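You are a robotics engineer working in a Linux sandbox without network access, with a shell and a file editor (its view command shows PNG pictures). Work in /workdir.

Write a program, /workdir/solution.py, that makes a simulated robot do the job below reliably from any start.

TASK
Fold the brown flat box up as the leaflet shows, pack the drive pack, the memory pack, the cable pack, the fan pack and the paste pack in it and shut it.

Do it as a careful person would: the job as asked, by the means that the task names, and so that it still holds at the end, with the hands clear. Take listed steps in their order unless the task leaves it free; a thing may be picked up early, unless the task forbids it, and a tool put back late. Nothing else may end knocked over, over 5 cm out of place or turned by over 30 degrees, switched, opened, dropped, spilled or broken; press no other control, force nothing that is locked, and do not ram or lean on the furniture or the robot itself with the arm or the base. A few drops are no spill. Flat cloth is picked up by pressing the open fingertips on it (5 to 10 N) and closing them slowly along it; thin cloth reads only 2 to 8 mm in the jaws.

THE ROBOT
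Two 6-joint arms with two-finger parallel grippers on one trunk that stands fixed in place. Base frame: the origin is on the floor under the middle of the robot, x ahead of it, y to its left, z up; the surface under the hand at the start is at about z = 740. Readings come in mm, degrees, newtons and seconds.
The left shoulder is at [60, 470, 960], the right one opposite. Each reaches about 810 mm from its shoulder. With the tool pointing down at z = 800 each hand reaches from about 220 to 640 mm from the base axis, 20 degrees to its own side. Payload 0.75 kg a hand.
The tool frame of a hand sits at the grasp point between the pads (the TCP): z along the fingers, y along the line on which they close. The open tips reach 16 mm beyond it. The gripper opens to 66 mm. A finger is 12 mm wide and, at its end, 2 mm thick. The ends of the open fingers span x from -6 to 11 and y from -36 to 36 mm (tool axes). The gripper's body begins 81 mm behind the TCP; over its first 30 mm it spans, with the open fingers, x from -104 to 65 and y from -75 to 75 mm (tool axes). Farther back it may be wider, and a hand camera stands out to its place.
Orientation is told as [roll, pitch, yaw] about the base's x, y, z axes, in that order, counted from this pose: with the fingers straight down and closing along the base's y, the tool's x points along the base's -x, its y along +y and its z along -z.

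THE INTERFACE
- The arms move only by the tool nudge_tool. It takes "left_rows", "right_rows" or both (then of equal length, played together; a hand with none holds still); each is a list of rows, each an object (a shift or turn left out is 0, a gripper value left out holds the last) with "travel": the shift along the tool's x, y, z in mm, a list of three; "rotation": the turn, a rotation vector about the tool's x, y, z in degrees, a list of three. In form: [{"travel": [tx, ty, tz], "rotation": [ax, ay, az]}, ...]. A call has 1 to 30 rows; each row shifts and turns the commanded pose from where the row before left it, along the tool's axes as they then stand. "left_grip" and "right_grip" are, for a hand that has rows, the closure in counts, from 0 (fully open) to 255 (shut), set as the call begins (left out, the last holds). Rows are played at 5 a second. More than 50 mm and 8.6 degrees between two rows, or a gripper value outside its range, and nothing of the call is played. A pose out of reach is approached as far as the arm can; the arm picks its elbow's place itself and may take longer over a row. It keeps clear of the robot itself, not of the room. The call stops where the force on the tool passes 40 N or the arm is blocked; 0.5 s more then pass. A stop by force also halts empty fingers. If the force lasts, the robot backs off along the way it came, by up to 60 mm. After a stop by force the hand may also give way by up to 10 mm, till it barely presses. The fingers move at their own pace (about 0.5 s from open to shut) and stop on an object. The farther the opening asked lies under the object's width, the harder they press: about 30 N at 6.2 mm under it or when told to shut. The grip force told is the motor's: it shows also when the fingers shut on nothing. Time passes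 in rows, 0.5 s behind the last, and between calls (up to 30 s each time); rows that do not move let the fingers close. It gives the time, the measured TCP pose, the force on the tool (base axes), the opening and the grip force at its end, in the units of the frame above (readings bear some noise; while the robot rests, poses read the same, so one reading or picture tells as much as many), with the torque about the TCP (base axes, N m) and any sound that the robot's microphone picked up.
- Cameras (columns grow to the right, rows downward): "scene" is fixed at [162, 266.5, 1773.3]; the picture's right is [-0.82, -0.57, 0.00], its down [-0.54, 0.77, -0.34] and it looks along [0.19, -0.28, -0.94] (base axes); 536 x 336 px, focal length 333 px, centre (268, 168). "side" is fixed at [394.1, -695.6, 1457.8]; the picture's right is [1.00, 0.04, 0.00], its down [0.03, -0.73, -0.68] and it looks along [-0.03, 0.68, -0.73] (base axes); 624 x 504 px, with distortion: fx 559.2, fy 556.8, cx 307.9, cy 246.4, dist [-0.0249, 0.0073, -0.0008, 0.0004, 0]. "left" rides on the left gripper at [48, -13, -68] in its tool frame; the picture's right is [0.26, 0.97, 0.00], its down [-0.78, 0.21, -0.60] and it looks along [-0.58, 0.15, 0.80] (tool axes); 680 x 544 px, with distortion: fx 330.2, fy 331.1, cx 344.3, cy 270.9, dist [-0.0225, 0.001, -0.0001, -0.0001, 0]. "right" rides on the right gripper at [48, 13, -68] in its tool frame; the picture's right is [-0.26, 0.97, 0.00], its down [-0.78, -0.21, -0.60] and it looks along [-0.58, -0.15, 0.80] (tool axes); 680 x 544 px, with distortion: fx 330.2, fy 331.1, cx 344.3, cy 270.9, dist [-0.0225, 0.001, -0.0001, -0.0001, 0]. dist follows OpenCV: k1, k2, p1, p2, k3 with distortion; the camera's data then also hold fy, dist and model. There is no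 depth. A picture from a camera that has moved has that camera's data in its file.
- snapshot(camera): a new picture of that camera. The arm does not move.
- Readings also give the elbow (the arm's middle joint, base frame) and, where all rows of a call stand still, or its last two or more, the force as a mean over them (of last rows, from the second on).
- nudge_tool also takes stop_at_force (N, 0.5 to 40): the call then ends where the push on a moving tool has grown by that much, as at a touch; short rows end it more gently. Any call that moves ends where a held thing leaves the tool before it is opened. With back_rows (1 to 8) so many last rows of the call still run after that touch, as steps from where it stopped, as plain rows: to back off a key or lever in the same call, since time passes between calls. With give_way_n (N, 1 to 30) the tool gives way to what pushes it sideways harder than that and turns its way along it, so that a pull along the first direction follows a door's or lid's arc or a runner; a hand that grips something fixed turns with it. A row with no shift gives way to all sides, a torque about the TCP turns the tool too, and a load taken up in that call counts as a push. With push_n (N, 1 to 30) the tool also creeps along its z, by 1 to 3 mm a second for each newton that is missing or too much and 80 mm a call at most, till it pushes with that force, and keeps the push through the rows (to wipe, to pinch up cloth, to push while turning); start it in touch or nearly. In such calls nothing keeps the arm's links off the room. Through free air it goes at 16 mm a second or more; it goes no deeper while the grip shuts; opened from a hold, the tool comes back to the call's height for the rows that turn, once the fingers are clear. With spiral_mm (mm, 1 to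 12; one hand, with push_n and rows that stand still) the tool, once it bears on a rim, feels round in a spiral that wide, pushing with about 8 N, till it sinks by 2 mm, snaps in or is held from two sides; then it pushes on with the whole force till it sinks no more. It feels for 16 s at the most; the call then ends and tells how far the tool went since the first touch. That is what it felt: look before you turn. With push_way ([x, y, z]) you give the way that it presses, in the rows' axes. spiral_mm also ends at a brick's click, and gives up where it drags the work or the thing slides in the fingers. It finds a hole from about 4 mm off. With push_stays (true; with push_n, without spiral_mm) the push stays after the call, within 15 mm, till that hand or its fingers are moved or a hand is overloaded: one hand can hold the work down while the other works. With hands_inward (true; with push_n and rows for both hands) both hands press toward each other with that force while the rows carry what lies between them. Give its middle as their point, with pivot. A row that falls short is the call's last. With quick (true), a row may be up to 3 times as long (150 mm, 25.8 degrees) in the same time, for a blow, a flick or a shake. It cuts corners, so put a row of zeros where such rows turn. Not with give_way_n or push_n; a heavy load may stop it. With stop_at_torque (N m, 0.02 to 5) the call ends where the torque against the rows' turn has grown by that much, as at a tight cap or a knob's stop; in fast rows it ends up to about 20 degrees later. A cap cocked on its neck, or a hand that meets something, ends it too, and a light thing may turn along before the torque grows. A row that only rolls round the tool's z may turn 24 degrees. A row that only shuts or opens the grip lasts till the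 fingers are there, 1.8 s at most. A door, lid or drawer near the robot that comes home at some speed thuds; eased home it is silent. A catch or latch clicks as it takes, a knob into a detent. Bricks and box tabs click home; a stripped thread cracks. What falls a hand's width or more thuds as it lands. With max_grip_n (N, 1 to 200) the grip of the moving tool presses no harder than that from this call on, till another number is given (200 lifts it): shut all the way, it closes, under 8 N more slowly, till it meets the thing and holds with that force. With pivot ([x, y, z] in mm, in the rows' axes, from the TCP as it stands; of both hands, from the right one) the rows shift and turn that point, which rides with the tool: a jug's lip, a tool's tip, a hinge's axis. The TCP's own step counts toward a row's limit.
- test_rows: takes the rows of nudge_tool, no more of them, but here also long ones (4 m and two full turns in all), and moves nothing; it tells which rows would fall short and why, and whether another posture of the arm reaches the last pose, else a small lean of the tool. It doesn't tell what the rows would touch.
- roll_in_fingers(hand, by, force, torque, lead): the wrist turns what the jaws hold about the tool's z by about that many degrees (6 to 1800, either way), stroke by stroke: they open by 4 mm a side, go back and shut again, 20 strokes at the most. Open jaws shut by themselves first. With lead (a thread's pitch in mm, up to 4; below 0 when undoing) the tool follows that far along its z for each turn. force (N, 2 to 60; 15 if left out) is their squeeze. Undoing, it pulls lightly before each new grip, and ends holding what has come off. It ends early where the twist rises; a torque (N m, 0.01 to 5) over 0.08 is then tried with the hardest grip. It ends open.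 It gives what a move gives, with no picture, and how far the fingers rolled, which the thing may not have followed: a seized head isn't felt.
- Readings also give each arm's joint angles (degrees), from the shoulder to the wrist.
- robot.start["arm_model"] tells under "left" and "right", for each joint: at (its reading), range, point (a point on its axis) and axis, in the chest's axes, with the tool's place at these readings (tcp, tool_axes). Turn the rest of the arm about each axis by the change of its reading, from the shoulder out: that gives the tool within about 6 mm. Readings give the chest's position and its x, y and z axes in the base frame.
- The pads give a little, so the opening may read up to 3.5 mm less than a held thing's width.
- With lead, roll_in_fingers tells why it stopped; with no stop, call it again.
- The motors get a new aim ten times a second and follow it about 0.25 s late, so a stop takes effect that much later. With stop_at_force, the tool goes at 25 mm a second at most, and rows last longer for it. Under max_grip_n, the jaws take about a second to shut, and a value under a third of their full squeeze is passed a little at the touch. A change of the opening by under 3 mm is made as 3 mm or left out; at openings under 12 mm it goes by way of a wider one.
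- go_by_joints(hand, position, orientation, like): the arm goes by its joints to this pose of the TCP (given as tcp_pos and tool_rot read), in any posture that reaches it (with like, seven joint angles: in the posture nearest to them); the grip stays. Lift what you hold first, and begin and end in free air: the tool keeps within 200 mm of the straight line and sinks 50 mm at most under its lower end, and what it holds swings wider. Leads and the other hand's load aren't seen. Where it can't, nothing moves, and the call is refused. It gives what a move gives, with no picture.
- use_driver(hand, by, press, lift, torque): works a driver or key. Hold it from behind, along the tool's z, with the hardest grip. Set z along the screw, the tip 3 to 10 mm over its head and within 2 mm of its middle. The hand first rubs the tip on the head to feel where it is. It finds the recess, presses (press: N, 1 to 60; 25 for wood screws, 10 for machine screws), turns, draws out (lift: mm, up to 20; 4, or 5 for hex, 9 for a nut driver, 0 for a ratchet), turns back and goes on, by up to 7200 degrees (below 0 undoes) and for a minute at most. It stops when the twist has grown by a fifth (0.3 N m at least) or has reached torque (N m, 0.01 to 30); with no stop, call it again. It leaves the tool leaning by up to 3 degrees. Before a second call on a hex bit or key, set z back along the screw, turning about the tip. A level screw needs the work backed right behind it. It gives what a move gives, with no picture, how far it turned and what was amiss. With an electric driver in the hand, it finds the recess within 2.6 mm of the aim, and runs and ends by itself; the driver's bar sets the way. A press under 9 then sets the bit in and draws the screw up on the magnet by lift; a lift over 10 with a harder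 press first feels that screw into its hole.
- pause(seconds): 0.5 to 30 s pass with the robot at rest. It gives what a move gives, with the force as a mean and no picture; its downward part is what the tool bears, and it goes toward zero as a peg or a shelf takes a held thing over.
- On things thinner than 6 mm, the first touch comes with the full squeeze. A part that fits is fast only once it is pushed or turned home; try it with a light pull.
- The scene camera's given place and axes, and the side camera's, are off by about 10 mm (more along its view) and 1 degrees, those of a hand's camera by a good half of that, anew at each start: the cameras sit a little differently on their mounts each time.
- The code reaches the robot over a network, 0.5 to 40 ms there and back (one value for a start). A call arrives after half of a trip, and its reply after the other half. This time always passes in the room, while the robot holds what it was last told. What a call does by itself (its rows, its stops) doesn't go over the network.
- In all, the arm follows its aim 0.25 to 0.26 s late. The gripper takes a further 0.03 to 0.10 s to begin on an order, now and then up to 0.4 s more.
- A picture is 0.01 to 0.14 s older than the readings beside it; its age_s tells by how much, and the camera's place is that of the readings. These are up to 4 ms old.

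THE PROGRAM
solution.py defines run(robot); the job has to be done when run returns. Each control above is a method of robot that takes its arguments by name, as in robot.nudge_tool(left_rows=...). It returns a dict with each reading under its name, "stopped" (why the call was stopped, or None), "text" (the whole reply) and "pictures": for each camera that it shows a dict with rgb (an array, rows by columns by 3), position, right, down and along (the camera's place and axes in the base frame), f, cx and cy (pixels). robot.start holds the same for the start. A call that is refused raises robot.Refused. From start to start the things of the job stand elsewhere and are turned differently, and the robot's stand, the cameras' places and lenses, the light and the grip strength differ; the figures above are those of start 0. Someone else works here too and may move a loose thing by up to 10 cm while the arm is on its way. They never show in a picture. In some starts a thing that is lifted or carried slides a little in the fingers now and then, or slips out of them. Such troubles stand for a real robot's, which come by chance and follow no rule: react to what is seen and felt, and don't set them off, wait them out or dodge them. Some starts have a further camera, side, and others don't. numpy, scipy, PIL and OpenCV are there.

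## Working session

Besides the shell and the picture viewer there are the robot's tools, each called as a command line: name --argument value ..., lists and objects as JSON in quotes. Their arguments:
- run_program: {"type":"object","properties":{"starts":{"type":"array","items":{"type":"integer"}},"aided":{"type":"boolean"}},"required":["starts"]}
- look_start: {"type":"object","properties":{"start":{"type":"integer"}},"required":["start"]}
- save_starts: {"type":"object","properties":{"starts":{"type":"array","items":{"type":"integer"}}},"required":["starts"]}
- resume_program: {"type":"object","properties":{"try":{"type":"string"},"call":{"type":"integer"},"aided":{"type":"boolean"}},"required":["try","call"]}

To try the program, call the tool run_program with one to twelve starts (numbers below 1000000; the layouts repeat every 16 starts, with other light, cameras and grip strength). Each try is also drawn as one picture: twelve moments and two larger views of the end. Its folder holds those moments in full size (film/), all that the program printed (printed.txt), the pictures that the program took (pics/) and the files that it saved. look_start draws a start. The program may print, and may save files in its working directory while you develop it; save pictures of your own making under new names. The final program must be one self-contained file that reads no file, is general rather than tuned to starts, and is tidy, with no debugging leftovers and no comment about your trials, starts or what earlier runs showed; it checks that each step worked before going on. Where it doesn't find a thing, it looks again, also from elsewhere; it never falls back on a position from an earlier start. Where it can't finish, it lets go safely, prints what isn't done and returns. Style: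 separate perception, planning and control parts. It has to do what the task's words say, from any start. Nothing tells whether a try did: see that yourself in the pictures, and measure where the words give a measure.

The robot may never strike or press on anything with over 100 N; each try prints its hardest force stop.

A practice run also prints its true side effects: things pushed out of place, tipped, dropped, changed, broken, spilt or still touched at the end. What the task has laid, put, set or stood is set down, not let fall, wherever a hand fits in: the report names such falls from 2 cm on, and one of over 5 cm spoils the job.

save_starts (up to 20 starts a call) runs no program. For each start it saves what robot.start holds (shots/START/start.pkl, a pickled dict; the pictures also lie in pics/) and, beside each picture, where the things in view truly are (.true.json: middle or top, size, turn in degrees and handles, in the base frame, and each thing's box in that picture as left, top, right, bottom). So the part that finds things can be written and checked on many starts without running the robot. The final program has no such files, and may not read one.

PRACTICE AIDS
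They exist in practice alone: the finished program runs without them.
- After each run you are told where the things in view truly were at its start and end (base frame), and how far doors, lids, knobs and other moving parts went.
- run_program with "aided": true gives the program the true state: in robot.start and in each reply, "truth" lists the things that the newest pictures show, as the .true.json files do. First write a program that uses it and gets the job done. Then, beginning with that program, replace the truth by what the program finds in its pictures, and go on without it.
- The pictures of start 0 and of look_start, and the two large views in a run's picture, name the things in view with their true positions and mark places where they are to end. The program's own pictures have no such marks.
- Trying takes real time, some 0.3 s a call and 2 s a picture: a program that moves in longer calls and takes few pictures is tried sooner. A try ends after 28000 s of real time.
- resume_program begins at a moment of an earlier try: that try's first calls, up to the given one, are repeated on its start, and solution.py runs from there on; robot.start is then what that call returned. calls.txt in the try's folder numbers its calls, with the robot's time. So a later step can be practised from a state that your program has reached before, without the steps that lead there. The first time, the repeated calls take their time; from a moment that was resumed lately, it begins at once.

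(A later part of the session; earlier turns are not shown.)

```bash
cd /workdir && cat src/b_see.py src/b_see2.py
```

```text
# ============================================================ perception

class Picture:
    """A camera's picture and lens; `given` is the camera's pose as the robot tells it."""

    def __init__(self, name, data):
        self.name = name
        self.rgb = cv2.GaussianBlur(np.asarray(data["rgb"], np.float32), (0, 0), 0.8)
        axes = np.column_stack([data["right"], data["down"], data["along"]])
        self.given = rigid(data["position"], Rotation.from_matrix(axes).as_matrix())
        self.focal = np.array([data["f"], data.get("fy", data["f"])], float)
        self.centre = np.array([data["cx"], data["cy"]], float)
        self.radial = (0.0, 0.0) if data.get("dist") is None else data["dist"][:2]
        self.size = np.array(self.rgb.shape[1::-1])
        self.warmth = (self.rgb[..., 0] - self.rgb[..., 2]) / (self.rgb.sum(2) + 10)
        self.brightness = self.rgb.max(2)
        self.hue = np.log((self.rgb[..., ::2] + 4) / (self.rgb[..., 1:2] + 4))

    def project(self, camera, points):
        """Pixels of points in space; points behind or far beside the camera land outside the picture."""
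        seen = (np.asarray(points, float) - camera[:3, 3]) @ camera[:3, :3]
        flat = seen[..., :2] / np.maximum(seen[..., 2:], 1.0)
        square = np.minimum((flat ** 2).sum(-1, keepdims=True), 3.0)
        return flat * (1 + self.radial[0] * square + self.radial[1] * square ** 2) * self.focal + self.centre

    def holds(self, pixels, margin=0):
        return ((pixels >= margin) & (pixels <= self.size - 1 - margin)).all(-1)


def sample(image, pixels, outside=np.nan):
    return map_coordinates(image, [pixels[..., 1], pixels[..., 0]], order=1, cval=outside)


def image_normals(picture, camera, points, tangents, outward):
    """Pixels of points on edges, and there the edges' outward normals in the picture."""
    pixels = picture.project(camera, points)
    along = picture.project(camera, points + tangents) - pixels
    normals = unit(along[:, ::-1] * [1, -1] + 1e-9)
    way = ((picture.project(camera, points + outward) - pixels) * normals).sum(1)
    return pixels, normals * np.where(way < 0, -1, 1)[:, None]


def find_edges(score, pixels, normals, reach, run=5):
    """How far along each normal the score drops from 1 to 0, nearest such place first; nan for none."""
    steps = np.arange(-reach - run, reach + run + 1)
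    profile = sample(score, pixels[:, None] + steps[None, :, None] * normals[:, None])

    def at(offset):
        return profile[:, run + offset:run + offset + 2 * reach]

    with np.errstate(invalid="ignore", divide="ignore"):
        crossing = (at(0) >= 0.5) & (at(1) < 0.5)
        for offset in (run - 1, run):
            crossing &= (at(1 - offset) > 0.62) & (at(offset) < 0.38)
        place = steps[run:run + 2 * reach] + (at(0) - 0.5) / (at(0) - at(1))
    best = np.where(crossing, np.abs(place), np.inf).argmin(1)
    rows = np.arange(len(pixels))
    return np.where(crossing[rows, best], place[rows, best], np.nan)


def edge_samples(outline, spacing):
    """Points along a polyline, with its direction at each."""
    points, ways = [], []
    for start, end in zip(outline[:-1], outline[1:]):
        length = np.linalg.norm(end - start)
        count = int(length // spacing)
        for share in (np.arange(count) + 0.5) / max(count, 1):
            points.append(start + share * (end - start))
            ways.append((end - start) / length)
    return np.array(points).reshape(-1, 3), np.array(ways).reshape(-1, 3)


# The open fingers' outlines in the right tool's frame, as its camera sees them.
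FINGER_OUTLINES = np.array([[[14.0, -44.2, -9.4], [8.6, -33.3, 16.4], [-1.0, -32.6, 15.2], [-14.8, -36.6, -22.0]],
                            [[-14.0, 36.1, -22.0], [-0.6, 32.4, 14.6], [9.2, 32.8, 15.5], [14.4, 43.2, -9.5]]])


def measure_mount(hand, pictures, mount):
    """How a hand's camera really sits on it, from the dark fingers in its pictures: change and covariance."""
    grey = np.percentile([picture.brightness for picture in pictures], 65, axis=0)
    dark, light = np.percentile(grey, (12, 70))
    score = np.clip((light - grey) / (light - dark), -0.2, 1.2)
    points, tangents, outward = [], [], []
    for outline in FINGER_OUTLINES * [1, MIRROR[hand], 1]:
        found, ways = edge_samples(outline, 2.0)
        points.append(found)
        tangents.append(ways)
        outward.append(unit(found - (0.7 * outline[1:3].mean(0) + 0.3 * outline[[0, 3]].mean(0))))
    points, tangents, outward = (np.vstack(part) for part in (points, tangents, outward))
    lens = pictures[0]
    _, normals = image_normals(lens, mount, points, tangents, outward)
    shifts = np.array(list(itertools.product(np.arange(-20, 21, 1.6), repeat=3)))
    pixels = lens.project(mount, points - (shifts @ mount[:3, :3].T)[:, None])
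    contrast = sample(score, pixels - 5 * normals, 0.5) - sample(score, pixels + 5 * normals, 0.5)
    change = np.r_[shifts[contrast.mean(1).argmax()], 0, 0, 0]
    spread = np.array([10, 10, 10, 0.45, 0.45, 0.45])
    for reach in (10, 5, 4):
        pixels, normals = image_normals(lens, nudged(mount, change), points, tangents, outward)
        offsets = find_edges(score, pixels, normals, reach, run=4)
        good = np.isfinite(offsets)
        if good.sum() < 20:
            return np.zeros(6), np.diag(spread ** 2)

        def misses(values):
            moved = lens.project(nudged(mount, values), points) - pixels
            return np.r_[((moved * normals).sum(1) - offsets)[good] / 1.5, values / spread]

        result = least_squares(misses, change, loss="soft_l1")
        change = result.x
    return change, np.linalg.inv(result.jac.T @ result.jac) + np.diag([0.4, 0.4, 0.4, 0, 0, 0]) ** 2


def panel_samples(name):
    corners = SLABS[name][:len(SLABS[name]) // 2]
    return edge_samples(np.vstack([corners, corners[:1]]), 6.0)


def panel_surface(name):
    """Points all over a panel."""
    outline = SLABS[name][:len(SLABS[name]) // 2, :2].astype(np.float32)
    low, high = outline.min(0), outline.max(0)
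    inside = [(u, v, 0) for u in np.arange(low[0] + 7, high[0], 14) for v in np.arange(low[1] + 7, high[1], 14)
              if cv2.pointPolygonTest(outline, (float(u), float(v)), False) > 0]
    return np.vstack([panel_samples(name)[0], np.reshape(inside, (-1, 3))]) + Z * CARD / 2


EDGES = {name: panel_samples(name) for name in PANELS}
SURFACE = {name: panel_surface(name) for name in PANELS}


def draw_solids(picture, camera, solids, shrink=1):
    """A mask of convex solids, each given by its corners."""
    mask = np.zeros(picture.size[::-1] // shrink, np.uint8)
    for corners in solids:
        depth = (corners - camera[:3, 3]) @ camera[:3, 2] - 15.0
        if depth.min() < 0:
            front, behind = np.nonzero(depth > 0)[0], np.nonzero(depth <= 0)[0]
            cuts = [corners[i] + (corners[j] - corners[i]) * depth[i] / (depth[i] - depth[j])
                    for i in front for j in behind]
            corners = np.array([*corners[front], *cuts])
        if len(corners):
            pixels = np.clip((picture.project(camera, corners) + 0.5) / shrink - 0.5, -3e4, 3e4)
            cv2.fillConvexPoly(mask, cv2.convexHull(np.round(pixels * 8).astype(np.int32)), 1, shift=3)
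    return mask


class Scene:
    """What is known of the arms' and cameras' errors, the box's place and its creases, as one Gaussian."""

    JOINTS = {"left": slice(0, 6), "right": slice(6, 12)}
    CAMERA = {"left": slice(12, 18), "right": slice(18, 24), "scene": slice(24, 30)}
    PLACE = slice(30, 33)
    ANGLE = {name: 33 + i for i, name in enumerate(CREASES)}
    JITTER = slice(33 + len(CREASES), 39 + len(CREASES))          # of the camera, in one picture

    def __init__(self, start):
        self.mean = np.zeros(self.JITTER.stop)
        spread = np.full(self.JITTER.stop, 0.02)
        self.mount = {}
        for hand in HANDS:
            self.mount[hand] = inverse(read_pose(start, hand)) @ Picture(hand, start["pictures"][hand]).given
            spread[self.JOINTS[hand]] = [1.0, 0.7, 0.7, 2.5, 2.0, 1.5]
            spread[self.CAMERA[hand]] = [8, 8, 8, 0.5, 0.5, 0.5]
        spread[self.CAMERA["scene"]] = [10, 10, 18, 1, 1, 1]
        self.covariance = np.diag(spread ** 2)
        self.tones, self.table_hue = {}, {}
        self.leaflet, self.bare = None, np.zeros((0, 2))      # its frame, and the points where the table is empty
        self.carried = {}                             # which pack a hand holds
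        self.loose, self.packed = {}, {}              # the packs' frames: in the base frame, and in the box's

    # ---- what is believed

    @property
    def place(self):
        return self.mean[self.PLACE].copy()

    @property
    def frame(self):
        return box_frame(*self.place)

    @property
    def angles(self):
        return {name: self.mean[index] for name, index in self.ANGLE.items()}

    @property
    def panels(self):
        return fold(self.frame, self.angles)

    def solids(self, frame=None, angles=None):
        poses = fold(self.frame if frame is None else frame, {**self.angles, **(angles or {})})
        return [apply(poses[name], SLABS[name]) for name in PANELS]

    def obstacles(self, without=()):
        """Points on the leaflet and on the loose packs."""
        points = [apply(frame, pack_points(name)) for name, frame in self.loose.items() if name not in without]
        return np.vstack([np.zeros((0, 3)), *points] + ([] if self.leaflet is None else [apply(self.leaflet, LEAFLET)]))

    def supposing(self, place=None, angles=None):
        """A copy with the box elsewhere or folded otherwise."""
        scene = copy.copy(self)
        scene.mean, scene.covariance = self.mean.copy(), self.covariance.copy()
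        scene.mean[self.PLACE] = self.place if place is None else place
        for name, angle in (angles or {}).items():
            scene.mean[self.ANGLE[name]] = angle
        return scene

    def joint_errors(self, hand):
        return self.mean[self.JOINTS[hand]]

    def true_joints(self, picture):
        return solve(picture.name, picture.given @ inverse(self.mount[picture.name])) + self.joint_errors(picture.name)

    def camera(self, picture):
        """Where the camera really stood."""
        pose = picture.given
        if picture.name in HANDS:
            pose = forward(picture.name, self.true_joints(picture))[0] @ self.mount[picture.name]
        return nudged(pose, self.mean[self.CAMERA[picture.name]] + self.mean[self.JITTER])

    def assume(self, part, mean, covariance):
        """Forget what was known of this part of the state."""
        index = np.atleast_1d(np.arange(len(self.mean))[part])
        self.mean[index] = mean
        self.covariance[index, :] = 0
        self.covariance[:, index] = 0
        self.covariance[np.ix_(index, index)] = covariance

    def expect_place(self, place=None, shift=8.0, swing=3.0):
        self.assume(self.PLACE, self.place if place is None else place, np.diag([shift, shift, swing]) ** 2)

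    def expect_angle(self, name, angle, spread=4.0):
        self.assume(self.ANGLE[name], angle, spread ** 2)

    # ---- telling card from table

    def learn_tones(self, pictures):
        """Note how warm table and card look to a camera, from where the box is believed to lie."""
        card, table, hues = [], [], []
        for picture in pictures:
            mask = draw_solids(picture, self.camera(picture), self.solids())
            lit = picture.brightness > 0.5 * np.percentile(picture.brightness, 70)
            around = cv2.dilate(mask, np.ones((picture.size[0] // 8,) * 2, np.uint8)) > mask
            card.append(picture.warmth[(mask > 0) & lit])
            table.append(picture.warmth[around & lit])
            hues.append(picture.hue[around & lit])
        card, table = np.median(np.concatenate(card)), np.concatenate(table)
        blue = table < np.percentile(table, 10) + 0.06
        self.tones[pictures[0].name] = np.median(table[blue]), card
        self.table_hue[pictures[0].name] = np.median(np.concatenate(hues)[blue], axis=0)

    def cardness(self, picture):
        """1 on card, 0 on the table and nan where the picture is too dark to tell."""
        table, card = self.tones[picture.name]
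        brightness = picture.brightness
        score = (picture.warmth - table) / (card - table)
        return np.where(brightness > 0.3 * np.percentile(brightness, 75), score, np.nan)

    def votes(self, picture, shrink):
        score = np.nan_to_num(self.cardness(picture), nan=0.5)
        votes = (np.abs(score - 1) < 0.3).astype(np.float32) - (score < 0.3)
        return cv2.resize(votes, tuple(picture.size // shrink), interpolation=cv2.INTER_AREA)

    def agreement(self, pictures, choices):
        """For each choice of (place, angles): how well its outline fits the card seen in the pictures."""
        totals = np.zeros(len(choices))
        for picture in pictures:
            shrink = 1 if picture.name == "scene" else 4
            votes, camera = self.votes(picture, shrink), self.camera(picture)
            for i, (place, angles) in enumerate(choices):
                mask = draw_solids(picture, camera, self.solids(box_frame(*place), angles), shrink)
                totals[i] += votes[mask > 0].sum()
        return totals

    # ---- fitting

    def outline(self, picture, camera):
        """The points on the box's outline in this picture: panel numbers, points, pixels and normals."""
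        poses, parts = self.panels, []
        for number, name in enumerate(PANELS):
            points, tangents = EDGES[name]
            outward = np.cross(tangents, Z)
            view = apply(inverse(poses[name]), camera[:3, 3]) - points
            upper = ((view * outward).sum(1) > 0) != (view[:, 2] > 0)
            axes = poses[name][:3, :3].T
            bulge = outward + np.where(upper, 1, -1)[:, None] * Z
            parts.append((np.full(len(points), number), apply(poses[name], points + upper[:, None] * CARD * Z),
                          tangents @ axes, bulge @ axes))
        numbers, points, tangents, outward = (np.concatenate(part) for part in zip(*parts))
        pixels, normals = image_normals(picture, camera, points, tangents, outward)
        depth = (points - camera[:3, 3]) @ camera[:3, 2]
        keep = picture.holds(pixels, 6) & (depth > 40)
        mask = draw_solids(picture, camera, self.solids()).astype(np.float32)
        gap = np.clip(4 * picture.focal[0] / np.maximum(depth, 40), 2.5, 12)[:, None]
        keep &= sample(mask, pixels + gap * normals, 0) + sample(mask, pixels + 2.5 * normals, 0) < 0.5
        return numbers[keep], points[keep], pixels[keep], normals[keep], depth[keep]

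    def sensitivity(self, picture, camera, numbers, points, pixels, normals):
        """How far each outline point moves along its normal for a unit change in each part of the state."""
        slope = np.column_stack([((picture.project(camera, points + 0.1 * axis) - pixels) * normals).sum(1) * 10
                                 for axis in (X, Y, Z)])

        def swing(axis, about):
            return np.radians((np.cross(axis, points - about) * slope).sum(1))

        rows = np.zeros((len(points), len(self.mean)))
        own = np.column_stack([slope @ camera[:3, :3]] + [swing(axis, camera[:3, 3]) for axis in camera[:3, :3].T])
        rows[:, self.CAMERA[picture.name]] = rows[:, self.JITTER] = -own
        if picture.name in HANDS:
            _, axes, centres = forward(picture.name, self.true_joints(picture))
            rows[:, self.JOINTS[picture.name]] = -np.column_stack([swing(*joint) for joint in zip(axes, centres)])
        rows[:, self.PLACE] = np.column_stack([slope[:, :2], swing(Z, self.frame[:3, 3])])
        poses = self.panels
        for number, name in enumerate(PANELS):
            while name != "floor":
                point, axis = crease_line(name)
                moved = swing(poses[name][:3, :3] @ axis, apply(poses[name], point))
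                rows[numbers == number, self.ANGLE[name]] = moved[numbers == number]
                name = PANELS[name][0]
        return rows

    def fit(self, picture):
        """Bring the belief in line with the box's outline in a picture; tells how many points fit and don't."""
        jitter = [0.3] * 3 + [0.02] * 3 if picture.name == "scene" else [0.6] * 3 + [0.15] * 3
        self.assume(self.JITTER, 0, np.diag(jitter) ** 2)
        score, run = self.cardness(picture), 3 if picture.name == "scene" else 5
        prior, weight = self.mean.copy(), np.linalg.inv(self.covariance)
        doubt, information, fitting = None, weight, np.zeros(0, bool)
        for _ in range(9):
            camera = self.camera(picture)
            numbers, points, pixels, normals, depth = self.outline(picture, camera)
            if len(points) < 8:
                break
            rows = self.sensitivity(picture, camera, numbers, points, pixels, normals)
            noise = np.hypot(0.5, 0.7 * picture.focal[0] / depth)
            if doubt is None:
                doubt = np.percentile(np.sqrt(((rows @ self.covariance) * rows).sum(1)), 90)
            offsets = find_edges(score, pixels, normals, int(np.clip(3 * doubt, 4, 60)), run)
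            found = np.isfinite(offsets)
            rows, offsets, noise = rows[found], offsets[found], noise[found]
            width, step = np.maximum(noise, 0.5 * doubt), np.zeros(len(prior))
            for _ in range(4):
                trust = 0.4 / width ** 2 / (1 + ((offsets - rows @ step) / (1.5 * width)) ** 2)
                information = weight + (rows.T * trust) @ rows
                step = np.linalg.solve(information, (rows.T * trust) @ offsets + weight @ (prior - self.mean))
            self.mean += step
            fitting = np.abs(offsets - rows @ step) < 2 * noise
            doubt *= 0.55
        good, bad = int(fitting.sum()), int((~fitting).sum())
        if good < 15 or bad > 0.6 * good:
            self.mean = prior
            return 0, bad
        self.covariance = np.linalg.inv(information)
        self.mean[self.JITTER] = 0
        return good, bad


# ---- finding things on the table

# How far red and blue stand over green in each thing, as logarithms beside the table's: the two ends of a range.
HUES = {"table": ((0, 0), (-0.03, 0.03)), "card": ((0.37, -0.38), (0.41, -0.44)), "paste": ((0.19, -0.11), (0.23, -0.15)),
        "drive": ((-0.12, 0.26), (-0.4, 0.45)), "memory": ((-0.36, -0.24), (-0.4, -0.65)),
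        "cable": ((0.37, -0.58), (0.42, -1.7)), "fan": ((0.9, 0.15), (1.1, -0.3))}
SHINE = {"drive": 0.9, "memory": 0.8, "cable": 1.3, "fan": 1.1, "paste": 1.4}     # their brightness beside the table's
WORKTOP = box_frame(480, 0, 0), 330, 670          # the middle and half the size of the part of the table that is searched


def hue_distance(hue, name):
    start, end = np.array(HUES[name], np.float32)
    share = np.clip((hue - start) @ (end - start) / np.sum((end - start) ** 2), 0, 1)
    return np.linalg.norm(hue - start - share[..., None] * (end - start), axis=-1)


class Chart:
    """A picture laid out flat on a grid in the xy plane of a frame."""

    def __init__(self, scene, picture, frame, half_x, half_y, cell):
        self.frame, self.cell, self.table_hue = frame, cell, scene.table_hue.get(picture.name)
        self.grid = np.stack(np.meshgrid(np.arange(-half_x, half_x, cell), np.arange(-half_y, half_y, cell), [0.0]), -1)[:, :, 0]
        self.pixels = picture.project(scene.camera(picture), apply(frame, self.grid)).astype(np.float32)
        self.hue, self.brightness = self.lay_out(picture.hue), self.lay_out(picture.brightness)
        self.lit = self.brightness > 0.3 * np.percentile(picture.brightness, 75)

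    def lay_out(self, image):
        return cv2.remap(image.astype(np.float32), self.pixels, None, cv2.INTER_LINEAR)

    def like(self, *names):
        """1 where the hue is that of one of these things, 0 where it is that of another or too dark to tell."""
        distances = {name: hue_distance(self.hue - self.table_hue, name) for name in HUES}
        own = np.min([distances.pop(name) for name in names], axis=0)
        other = np.min(list(distances.values()), axis=0)
        return np.clip((other / (other + own + 1e-6) - 0.3) / 0.4, 0, 1) * self.lit

    def shining(self, name, ground):
        """Like the top of a pack, in hue and in brightness beside the ground around it."""
        window = (int(110 / self.cell),) * 2
        usual = (cv2.blur(self.brightness * ground, window) + 0.1) / (cv2.blur(ground, window) + 0.001)
        return self.like(name) * np.clip((self.brightness / usual / SHINE[name] - 0.45) / 0.3, 0, 1)

    def patch(self, reach, yaw):
        """The coordinates, in a thing's own turned frame, of the cells round its middle."""
        steps = np.arange(-int(reach / self.cell), int(reach / self.cell) + 1) * self.cell
        x, y = np.meshgrid(steps, steps)
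        return x * cos(yaw) + y * sin(yaw), y * cos(yaw) - x * sin(yaw)

    def band(self, distance, low, high):
        """A stencil of the cells whose distance lies between these two."""
        return np.clip(0.5 + np.minimum(distance - low, high - distance) / self.cell, 0, 1)

    def best(self, terms, yaws):
        """Where, and turned how, the means of some layers under their stencils add up to most: that sum and the frame."""
        best = (-np.inf, None)
        for yaw in yaws:
            total = sum(cv2.filter2D(layer.astype(np.float32), -1, (stencil / np.abs(stencil).sum()).astype(np.float32),
                                     borderType=cv2.BORDER_CONSTANT) for layer, stencil in terms(yaw))
            at = np.unravel_index(total.argmax(), total.shape)
            if total[at] > best[0]:
                best = (float(total[at]), self.frame @ rigid(self.grid[at], rotation(Z * yaw)))
        return best


def place_of(frame):
    return np.array([*frame[:2, 3], heading_of(frame)])


def search_box(scene, picture, yaws):
    """The best match anywhere on the table for the box as it is believed to be folded: its score and its place."""
    chart, eye = Chart(scene, picture, *WORKTOP, 4.0), scene.camera(picture)[:3, 3]
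    warmth = chart.lay_out(picture.warmth)
    middle = chart.lit & (np.abs(chart.grid[..., 0] + 40) < 140) & (np.abs(chart.grid[..., 1]) < 500)
    table, card = scene.tones.get(picture.name) or np.percentile(warmth[middle], (20, 80))
    score = np.where(chart.lit, (warmth - table) / (card - table), 0.5)
    votes = (np.abs(score - 1) < 0.3).astype(np.float32) - (score < 0.3)

    def terms(yaw):
        mask = np.zeros((201, 201), np.uint8)
        for corners in scene.solids(box_frame(*scene.place[:2], yaw)):
            shadow = eye + (corners - eye) * (eye[2] - TABLE) / (eye[2] - corners[:, 2:])
            cells = (shadow[:, :2] - scene.place[:2]) / chart.cell + 100
            cv2.fillConvexPoly(mask, cv2.convexHull(np.round(cells).astype(np.int32)), 1)
        return [(votes, 2.0 * mask - cv2.dilate(mask, np.ones((11, 11), np.uint8)))]

    score, frame = chart.best(terms, yaws)
    return score, place_of(frame)


def search_leaflet(scene, picture):
    """The best match for the leaflet's white foot: its score and its frame."""
    chart = Chart(scene, picture, box_frame(670, 0, 0), 190, 480, 4.0)
    paper = chart.like("paste") * (chart.brightness > 0.6 * np.percentile(chart.brightness, 60))

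    def terms(yaw):
        x, y = chart.patch(250, yaw)
        outside = np.maximum(-x, np.abs(y) - 210)
        return [(paper, chart.band(outside, -12, 0) * (x < 24) - chart.band(outside, 0, 12) * (x < 0))]

    return chart.best(terms, range(-24, 25, 2))


def match_pack(scene, picture, name, frame, half, cell, yaws):
    """The best match for a pack that stands on the xy plane of a frame: its score and its frame."""
    width, length, height = PACKS[name]
    chart = Chart(scene, picture, frame @ rigid(Z * height), *half, cell)
    ground = chart.like("table", "card")
    top = chart.shining(name, ground)
    if name == "paste" and scene.leaflet is not None:
        on_leaflet = apply(inverse(scene.leaflet) @ chart.frame, chart.grid)
        top *= (on_leaflet[..., 0] < -12) | (np.abs(on_leaflet[..., 1]) > 290)

    def terms(yaw):
        x, y = chart.patch(math.hypot(width, length) / 2 + 20, yaw)
        outside = np.maximum(np.abs(x) - width / 2, np.abs(y) - length / 2)
        return [(top, chart.band(outside, -8, 0)), (-top, chart.band(outside, 0, 7)),
                (0.4 * (ground - 1), chart.band(outside, 7, 16))]

    score, found = chart.best(terms, yaws)
    return score, found @ rigid(Z * -height)


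def search_pack(scene, picture, name):
    return match_pack(scene, picture, name, WORKTOP[0], WORKTOP[1:], 3.0, range(0, 180, 10))


def locate_pack(scene, picture, name, near, reach):
    """Look for a pack within this reach of a frame, and measure it: the match's score and the pack's frame."""
    _, rough = match_pack(scene, picture, name, near, (reach + 60,) * 2, 2.5, range(-90, 90, 8))
    return match_pack(scene, picture, name, rough, (75, 75), 1.0, np.arange(-6, 7, 1.5))


def bare_table(scene, pictures):
    """The points of the table on which nothing lies."""
    blue = seen = 0
    for picture in pictures:
        chart = Chart(scene, picture, *WORKTOP, 6.0)
        blue = blue + np.maximum(chart.like("table"), (chart.brightness > 235) & (chart.hue[..., 0] < -0.03))
        seen = seen + chart.lit
    return apply(chart.frame, chart.grid[blue > 0.55 * seen + 0.1])[:, :2]
```

```bash
cd /workdir && cat src/c_plan.py src/d_move.py
```

```text
# ============================================================ planning

PLATFORM_X, PLATFORM_Z = 180.0, 833.0             # the front and top of the robot's stand
STRETCHED = 28.0                                  # the elbow's angle from which on the arm presses well
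PINCH = 44.0                                      # the opening with which a hand comes down over a wall
ROOMY = 20.0                                      # more room than this is of no use
# Balls (x, y, z, radius) that cover the gripper's body, and one finger of the shut hand.
BODY_BALLS = np.array([(x, y, z, 6) for x in (-30, 22) for y in (-69, 69) for z in (-86, -104)]
                      + [(52, y, -88, 16) for y in (-13, 13)] + [(-84, 0, -118, 30), (-50, 0, -125, 22)]
                      + [(-8, y, -97, 22) for y in (-40, 0, 40)] + [(0, 0, -145, 38), (0, 0, -195, 38)], float)
FINGER_BALLS = np.array([(4, 1, 11, 5), (3, 3, 0, 8), (2, 6, -16, 12), (-2, 9, -36, 16), (-8, 8, -58, 20)], float)
FINGERS = 2 * len(FINGER_BALLS)
# Corners of the two shut fingers, from their tips back.
STICK = np.array([(x, side * (2 + 0.4 * depth), 16 - depth) for depth in range(0, 60, 8) for side in (1, -1)
                  for x in (-1 - 0.37 * depth, 9 + 0.21 * depth)])


def balls(hand, pose, joints, opening=WIDEST):
    """Rows of centre and radius for balls round the fingers, the gripper and the forearm."""
    _, _, points = forward(hand, joints)
    finger = FINGER_BALLS + [0, (opening or 0) / 2, 0, 0]
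    own = np.vstack([finger, finger * [1, -1, 1, 1], BODY_BALLS])
    forearm = [(*(points[3] + share * (points[2] - points[3])), 36) for share in (0.2, 0.4, 0.6, 0.8)]
    return np.vstack([np.column_stack([apply(pose, own[:, :3]), own[:, 3]]), forearm])


def gap(first, second):
    return (cdist(first[:, :3], second[:, :3]) - first[:, 3:] - second[:, 3]).min()


def other_hand(hand):
    return HANDS[hand == "left"]


def tool_pose(point, along, across, at=TIP):
    """The pose with the tool's point `at` on `point`, its fingers pointing `along` and closing `across`."""
    axes = aligned(along, np.asarray(across, float))
    return rigid(np.asarray(point, float) - axes @ at, axes)


def facing(point, along, heading):
    """The pose with the fingertips at `point` and the hand's camera looking toward a compass heading."""
    return tool_pose(point, along, (-sin(heading), cos(heading), 0))


def moved(pose, shift):
    return rigid(shift) @ pose


def backed(pose, distance):
    """The pose drawn back along the fingers."""
    return pose @ rigid((0, 0, -distance))


def parked(hand):
    side = -MIRROR[hand]
    return facing((290, 400 * side, TABLE + 230), -Z, -50 * side)


def joint_path(hand, start, end, count):
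    """Poses on the way with the joints turning evenly, lifted to be no lower than the straight line."""
    first, last = solve(hand, start), solve(hand, end)
    poses = []
    for share in np.arange(1, count) / count:
        pose = forward(hand, first + share * (last - first))[0]
        lifted = moved(pose, Z * max(0.0, start[2, 3] + share * (end[2, 3] - start[2, 3]) - pose[2, 3]))
        poses.append(pose if solve(hand, lifted) is None else lifted)
    return poses + [end]


class Plan:
    """Poses that a hand is to pass through, how much they are disliked, and the choices that led to them."""

    def __init__(self, hand, poses, penalty=0.0, opening=WIDEST, **choices):
        self.hand, self.poses, self.penalty, self.opening = hand, poses, penalty, opening
        self.room = None
        vars(self).update(choices)

    @property
    def score(self):
        return self.room - self.penalty

    def balls(self):
        return np.vstack([balls(self.hand, pose, solve(self.hand, pose), self.opening) for pose in self.poses])


def required(plan):
    if plan is None:
        raise Failed("there is no room for the hands")
    return plan


class Space:
    """Where the hands may be: within reach, and clear of the table, the stand, standing things and each other."""

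    def __init__(self, scene, frame=None, angles=None, without=()):
        self.scene = scene
        self.frame = scene.frame if frame is None else frame
        self.angles = {**scene.angles, **(angles or {})}
        self.panels = fold(self.frame, self.angles)
        points = np.vstack([apply(self.panels[name], SURFACE[name]) for name in PANELS if name not in without]
                           + [scene.obstacles(without)])
        points = points[points[:, 2] > TABLE + 9]
        self.things = cKDTree(points) if len(points) else None

    def hinge(self, name):
        return hinge_frame(self.panels[PANELS[name][0]], name)

    def room(self, hand, pose, opening=WIDEST, other=None):
        """The least margin (about mm) that this pose leaves; with no opening given, the fingers may touch things."""
        joints = solve(hand, pose)
        if joints is None:
            return -100.0
        readings = joints - self.scene.joint_errors(hand)
        margin = 2 * min((readings - JOINT_RANGE[0]).min(), (JOINT_RANGE[1] - readings).min())
        margin = min(margin, 0.8 * (joints[2] - STRETCHED))
        if margin < 0:
            return margin
        own = balls(hand, pose, joints, opening)
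        if hand in self.scene.carried:
            own = np.vstack([own, [*apply(pose, TIP), 50]])
        table = (own[FINGERS:, 2] - own[FINGERS:, 3]).min() - TABLE - 4
        stand = (np.maximum(own[:, 0] - PLATFORM_X, own[:, 2] - PLATFORM_Z) - own[:, 3]).min() - 16
        margin = min(margin, 3 * table, stand)
        if self.things is not None:
            checked = own[FINGERS:] if opening is None else own
            margin = min(margin, 2 * ((self.things.query(checked[:, :3])[0] - checked[:, 3]).min() - 3))
        return margin if other is None else min(margin, gap(own, other) - 20)

    def fits(self, plan, other=None):
        plan.room = ROOMY
        for pose in plan.poses:
            plan.room = min(plan.room, self.room(plan.hand, pose, plan.opening, other))
            if plan.room < 0:
                return False
        wrists = np.array([solve(plan.hand, pose)[3:] for pose in plan.poses])
        return np.abs(np.diff(wrists, axis=0)).max(initial=0) < 120

    def best(self, plans, other=None):
        """The plan with the most room for its penalty, or None if none fits."""
        best = None
        for plan in sorted(plans, key=lambda plan: plan.penalty):
            if best is not None and ROOMY - plan.penalty <= best.score:
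                break
            if self.fits(plan, other) and (best is None or plan.score > best.score):
                best = plan
        return best

    def fitting(self, plans):
        return sorted(filter(self.fits, plans), key=lambda plan: -plan.score)

    def route(self, starts, ends, openings):
        """Stages {hand: pose} by which the hands get to their ends through free air."""
        def lifted(poses, height):
            raised = {hand: moved(pose, Z * max(0.0, TABLE + height - pose[2, 3])) for hand, pose in poses.items()}
            return {hand: pose if self.room(hand, pose) > 0 else poses[hand] for hand, pose in raised.items()}

        def least_room(stages):
            here, least = dict(starts), ROOMY
            for stage in stages:
                paths = {hand: joint_path(hand, here[hand], stage.get(hand, here[hand]), 8) for hand in HANDS}
                for i in range(1, 7):
                    own = {hand: balls(hand, paths[hand][i], solve(hand, paths[hand][i]), openings[hand]) for hand in HANDS}
                    least = min(least, *(self.room(hand, paths[hand][i], openings[hand], own[other_hand(hand)])
                                         for hand in stage))
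                here.update(stage)
            return least

        moving = {hand: starts[hand] for hand in ends}
        routes = [[ends]] + [[lifted(moving, height), lifted(ends, height), ends] for height in (150, 220, 300)]
        halfway = {hand: joint_path(hand, starts[hand], ends[hand], 2)[0] for hand in ends}
        routes += [[lifted(moving, height), lifted(halfway, height + 60), ends] for height in (160, 230)]
        home = {hand: parked(hand) for hand in ends}
        for height in (150, 260):
            routes += [[lifted(moving, height), home, lifted(ends, height), ends]]
        rooms = []
        for stages in routes:
            rooms.append(least_room(stages))
            if rooms[-1] >= 6:
                break
        return routes[int(np.argmax(rooms))]


def paired(plans, holds, cost=lambda plan, hold: 0.0):
    """The best of these fitting plans beside which the other hand can take one of the fitting holds."""
    best, best_score = None, -np.inf
    for plan, hold in itertools.product(plans, holds):
        penalty = plan.penalty + hold.penalty + cost(plan, hold)
        if hold.hand != plan.hand and plan.room + hold.room - penalty > best_score:
            room = gap(plan.balls, hold.balls) - 20
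            score = min(plan.room, room) + min(hold.room, room) - penalty
            if room > 0 and score > best_score:
                best, best_score = (plan, hold), score
    if best is None:
        return None
    best[0].hold, best[0].worth = best[1], best_score
    return best[0]


def pressing_plans(hands, spots):
    """Ways to press the shut fingers on one of these (point, penalty), leaning back toward the shoulder."""
    plans = []
    for hand, (point, penalty), lean, swing, roll in itertools.product(
            hands, spots, (12, 25, 37, 48), (0, -25, 25, -50, 50), (0, 90, 180, 270)):
        way = rotation(Z * swing) @ unit((point - SHOULDER[hand]) * [1, 1, 0])
        axes = aligned(way * sin(lean) - Z * cos(lean), np.cross(Z, way)) @ rotation(Z * roll)
        pose = rigid(point - Z * ((STICK - TIP) @ axes[2]).min() - axes @ TIP, axes)
        plans.append(Plan(hand, [pose, moved(pose, Z * 75)], penalty + 0.15 * lean + 0.03 * abs(swing), 0.0,
                          wall=None, point=point))
    return plans


def pinching_plans(hands, space, walls, bite=30.0):
    """Ways to take one of these walls between the fingers, if it stands."""
    plans = []
    for hand, wall, along, lean, flip in itertools.product(hands, walls, (0, -25, 25, -50, 50), range(-45, 46, 15), (1, -1)):
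        if space.angles[wall] > 62 and abs(along) < HALF_WIDTH[kind(wall)]:
            axes = aligned(rotation(Z * lean) @ -X, Z * flip)
            upright = space.hinge(wall) @ (rigid(X * -3.3) @ turn(Y, -90) if wall == "front" else turn(Y, -87))
            pose = upright @ rigid((LENGTH[kind(wall)] - bite + 5 * abs(sin(lean)), along, 0) - axes @ TIP, axes)
            plans.append(Plan(hand, [pose, moved(pose, Z * 70)], 0.08 * abs(lean) + 0.03 * abs(along), PINCH,
                              wall=wall, point=apply(pose, TIP)))
    return plans


def hinge_frame(parent_pose, name):
    """A frame amid a panel's crease: x leads into the flat panel, y along the crease, z off its inner face."""
    _, point, way, _ = PANELS[name]
    return parent_pose @ rigid((*point, CARD / 2), np.column_stack([(*way, 0), np.cross(Z, (*way, 0)), Z]))


def hinge_force(hinge, angle, inward=0.0, onward=0.0):
    """A force toward the crease and one that folds the panel on, in the base frame."""
    return hinge[:3, :3] @ rotation(Y * -angle) @ [-inward, 0, onward]


class Scoop:
    """One finger, the outer (1) or the inner (-1), set to work on a panel whose crease is level."""

    def __init__(self, along, lean, flip, finger=1):
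        self.along, self.lean, self.flip, self.finger = along, lean, flip, finger

    def contact(self, opening=WIDEST):
        return TIP + Y * self.flip * self.finger * opening / 2

    def at(self, hinge, radius, angle, above=0.0, tilt=6.0, opening=WIDEST):
        """The fingertip so far from the crease, where the panel lies when folded by this angle."""
        axes = rotation(Y * tilt) @ aligned(rotation(X * self.lean) @ -Z, X * self.flip)
        height = radius * sin(angle) + above + 4.5 * abs(sin(self.lean)) - CARD / 2
        return hinge @ rigid((radius * cos(angle), self.along, height) - axes @ self.contact(opening), axes)


def against_ear(space, name, angle, axes, clear=0.0):
    """The pose in which the shut fingers, coming from above, just touch an ear that is folded by this angle."""
    ear = hinge_frame(space.panels[PANELS[name][0]], name) @ turn(Y, -angle)
    up = ear[:3, 1] * np.sign(ear[2, 1])
    tip = ear[:3, 3] + 42 * ear[:3, 0]
    tip += up * (TABLE + 13 - tip[2]) / up[2]
    corners = (STICK - TIP) @ axes.T
    reach = (corners[corners[:, 2] < 44] @ ear[:3, 2]).max()
    return rigid(tip - unit(ear[:3, 2] * [1, 1, 0]) * (reach + CARD / 2 + clear) - axes @ TIP, axes)


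# ============================================================ control

SAG = np.array([0.0, 0.95, 0.45, 0.0, 0.0, 0.0])
STICTION = np.array([0.12, 0.68, 0.38, 0.15, 0.2, 0.2])
NO_FORCE = np.zeros(3)


def divided(start, stations):
    """These stations {hand: pose}, with more between those that are too far apart for one row."""
    result = []
    for end in stations:
        gaps = [apart(start[hand], end[hand]) for hand in end]
        parts = max(1, *(math.ceil(max(distance / 49, angle / 8.5)) for distance, angle in gaps))
        result += [{hand: between(start[hand], end[hand], (i + 1) / parts) for hand in end} for i in range(parts)]
        start = end
    return result


def steps(poses):
    """The rows that lead from the first of these poses through the others."""
    changes = [inverse(before) @ after for before, after in zip(poses, poses[1:])]
    return [{"travel": change[:3, 3].tolist(), "rotation": rotation_vector(change[:3, :3]).tolist()} for change in changes]


class Arm:
    """One arm's command: where it should truly be, and what it is told so as to get there."""

    def __init__(self, hand, scene):
        self.hand, self.scene = hand, scene
        self.aim = None                   # the pose that the robot was last told
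        self.goal = None                  # where the tool is meant to be
        self.force = NO_FORCE             # what it is meant to exert there
        self.contact = TIP
        self.way = np.zeros(6)            # which way each joint last turned, -1 to 1
        self.lag = np.array([SAG + STICTION, SAG - STICTION])
        self.reading = self.joints = None

    def read(self, reply):
        self.reading = read_pose(reply, self.hand)
        joints = solve(self.hand, self.reading)
        self.joints = np.delete(np.array(reply[self.hand + "_joint angles"], float), 2)
        if joints is not None and np.abs(joints - self.joints).max() < 1:
            self.joints = joints

    @property
    def true_joints(self):
        return self.joints + self.scene.joint_errors(self.hand)

    @property
    def pose(self):
        return forward(self.hand, self.true_joints)[0]

    @property
    def balls(self):
        return balls(self.hand, self.pose, self.true_joints)

    def rest_here(self):
        self.goal, self.force = self.pose, NO_FORCE

    def joints_for(self, pose):
        joints = solve(self.hand, pose)
        if joints is None:
            raise Failed(f"the {self.hand} hand can't reach far enough")
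        return joints

    def aim_for(self, joints, change, force):
        """The pose to command so that the joints, turning by `change`, get here and exert this force."""
        self.way = np.clip(self.way + change / 0.12, -1, 1)
        lag = self.lag[0] + (self.lag[1] - self.lag[0]) * (self.way + 1) / 2
        give = joint_load(self.hand, joints, force, self.contact) / JOINT_STIFFNESS
        told = joints - self.scene.joint_errors(self.hand) - lag + give
        return forward(self.hand, np.clip(told, JOINT_RANGE[0] - 2, JOINT_RANGE[1] + 2))[0]

    def learn_lag(self):
        """After a move through free air, note how far each joint stayed behind its command."""
        told = solve(self.hand, self.aim)
        for side, chosen in enumerate((self.way < -0.99, self.way > 0.99)):
            if told is not None:
                usual = SAG + (1 - 2 * side) * STICTION
                learnt = np.clip(self.lag[side] + 0.7 * (self.joints - told - self.lag[side]), usual - 0.7, usual + 0.7)
                self.lag[side, chosen] = learnt[chosen]


class Arms:
    """Moves the two arms in true coordinates, and takes pictures."""

    def __init__(self, robot, scene):
        self.robot, self.scene = robot, scene
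        self.arm = {hand: Arm(hand, scene) for hand in HANDS}
        self.reply = None
        self.heard = ""
        self.take(robot.start)

    def __getitem__(self, hand):
        return self.arm[hand]

    def take(self, reply):
        self.reply = {key: value for key, value in reply.items() if key != "pictures"}
        self.heard += " ".join(line for line in reply.get("text", "").split("\n") if "sound" in line or "hear" in line)
        for arm in self.arm.values():
            arm.read(reply)

    def wait(self, seconds):
        self.take(self.robot.pause(seconds=seconds))

    def opening(self, hand):
        return self.reply[hand + "_grip_width"]

    def picture(self, camera):
        return Picture(camera, self.robot.snapshot(camera=camera)["pictures"][camera])

    def swing(self, hand, pose):
        """Go there by the joints; this also makes the robot's command known exactly."""
        arm = self[hand]
        joints = arm.joints_for(pose)
        aim = arm.aim_for(joints, joints - arm.true_joints, NO_FORCE)
        angles = Rotation.from_matrix(aim[:3, :3] @ TOOL_AT_ZERO).as_euler("xyz", degrees=True)
        self.take(self.robot.go_by_joints(hand=hand, position=aim[:3, 3].tolist(), orientation=angles.tolist(),
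                                          like=np.insert(joints, 2, 0.0).tolist()))
        arm.aim, arm.goal, arm.force = aim, pose, NO_FORCE

    def play(self, aims, openings=None, **options):
        """Command these poses, one a row. A stop ends the step, unless it was only for something leaving the fingers."""
        aims = {**{hand: [self[hand].aim] for hand in openings or ()}, **aims}
        grips = {hand + "_grip": round(255 * (1 - width / WIDEST)) for hand, width in (openings or {}).items()}
        stations = [{hand: poses[min(i, len(poses) - 1)] for hand, poses in aims.items()}
                    for i in range(max(len(poses) for poses in aims.values()))]
        while stations:
            stations = divided({hand: self[hand].aim for hand in stations[0]}, stations)
            batch, before = stations[:30], {hand: self[hand].aim for hand in HANDS}
            rows = {hand + "_rows": steps([before[hand]] + [station[hand] for station in batch]) for hand in batch[0]}
            self.take(self.robot.nudge_tool(**rows, **grips, **options))
            stopped = self.reply["stopped"]
            for hand in HANDS:
                self[hand].aim = self[hand].reading if stopped else batch[-1].get(hand, before[hand])
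            if stopped and "left the tool" in self.reply["text"]:
                row = re.search(r"in row (\d+)", self.reply["text"])
                stations = [{**before, **station} for station in stations[min(int(row[1]) if row else 30, len(batch)) - 1:]]
            elif stopped or "as far as the arm can" in self.reply["text"]:
                raise Failed(f"the arms were stopped ({stopped or 'out of reach'})")
            else:
                stations = stations[30:]

    def move(self, paths, step=25.0, forces=None, free=False, **options):
        """Lead the tools along straight lines through these poses, while their forces go over to `forces`."""
        paths = {hand: [self[hand].goal, *(path if isinstance(path, list) else [path])] for hand, path in paths.items()}
        legs = max(len(path) for path in paths.values()) - 1
        paths = {hand: path + path[-1:] * (legs + 1 - len(path)) for hand, path in paths.items()}
        counts = [max(1, *(math.ceil(max(distance / step, angle / min(7.5, 0.6 * step)))
                           for distance, angle in (apart(*path[leg:leg + 2]) for path in paths.values())))
                  for leg in range(legs)]
        aims = {}
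        for hand, path in paths.items():
            arm = self[hand]
            poses = [between(*path[leg:leg + 2], (i + 1) / count) for leg, count in enumerate(counts) for i in range(count)]
            wanted = np.asarray((forces or {}).get(hand, arm.force), float)
            if wanted.ndim == 1:
                poses += poses[-1:] * (len(poses) == 1 and not np.array_equal(wanted, arm.force))
                pushes = [(arm.force + wanted) / 2] + [wanted] * (len(poses) - 1)
            else:
                wanted = np.vstack([arm.force, wanted])
                pushes = [wanted[leg] + (wanted[leg + 1] - wanted[leg]) * (i + 1) / count
                          for leg, count in enumerate(counts) for i in range(count)]
            joints = [arm.true_joints if free else arm.joints_for(arm.goal)] + [arm.joints_for(pose) for pose in poses]
            aims[hand] = [arm.aim_for(after, after - before, push) for before, after, push in zip(joints, joints[1:], pushes)]
            arm.goal, arm.force = path[-1], pushes[-1]
        self.play(aims, **options)
        for hand in paths if free else ():
            self[hand].learn_lag()

    def press(self, hand, pose, newtons):
        """Set the tool down on something at about this pose, and lean on it from the height at which it comes to rest."""
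        arm = self[hand]
        self.move({hand: pose}, 3.0, {hand: -Z * 6})
        arm.goal = moved(pose, Z * np.clip(apply(arm.pose, TIP)[2] - apply(pose, TIP)[2], -4, 8))
        self.move({hand: arm.goal}, forces={hand: -Z * newtons})

    def settle(self, *hands, within=0.8):
        """Trim the commands until these free hands stand at their goals."""
        for _ in range(3):
            misses = {hand: apart(self[hand].pose @ rigid(TIP), self[hand].goal @ rigid(TIP)) for hand in hands}
            off = [hand for hand, (distance, angle) in misses.items() if distance > within or angle > 0.6 * within]
            if not off:
                return
            self.move({hand: self[hand].goal for hand in off}, free=True)

    def travel(self, targets, **options):
        """Go through free air to these poses, by a way that is clear."""
        starts = {hand: self[hand].goal for hand in HANDS}
        for stage in Space(self.scene).route(starts, targets, {hand: self.opening(hand) for hand in HANDS}):
            paths = {hand: joint_path(hand, self[hand].goal, pose, 4) for hand, pose in stage.items()
                     if max(apart(self[hand].goal, pose)) > 1}
            if paths:
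                self.move(paths, 42.0, {hand: NO_FORCE for hand in paths}, free=True, **options)

    def grip(self, hand, opening, squeeze=200, rows=1):
        """Open or shut one hand where it stands."""
        self.play({hand: [self[hand].aim] * rows}, {hand: opening}, max_grip_n=squeeze)
        return self.opening(hand)
```

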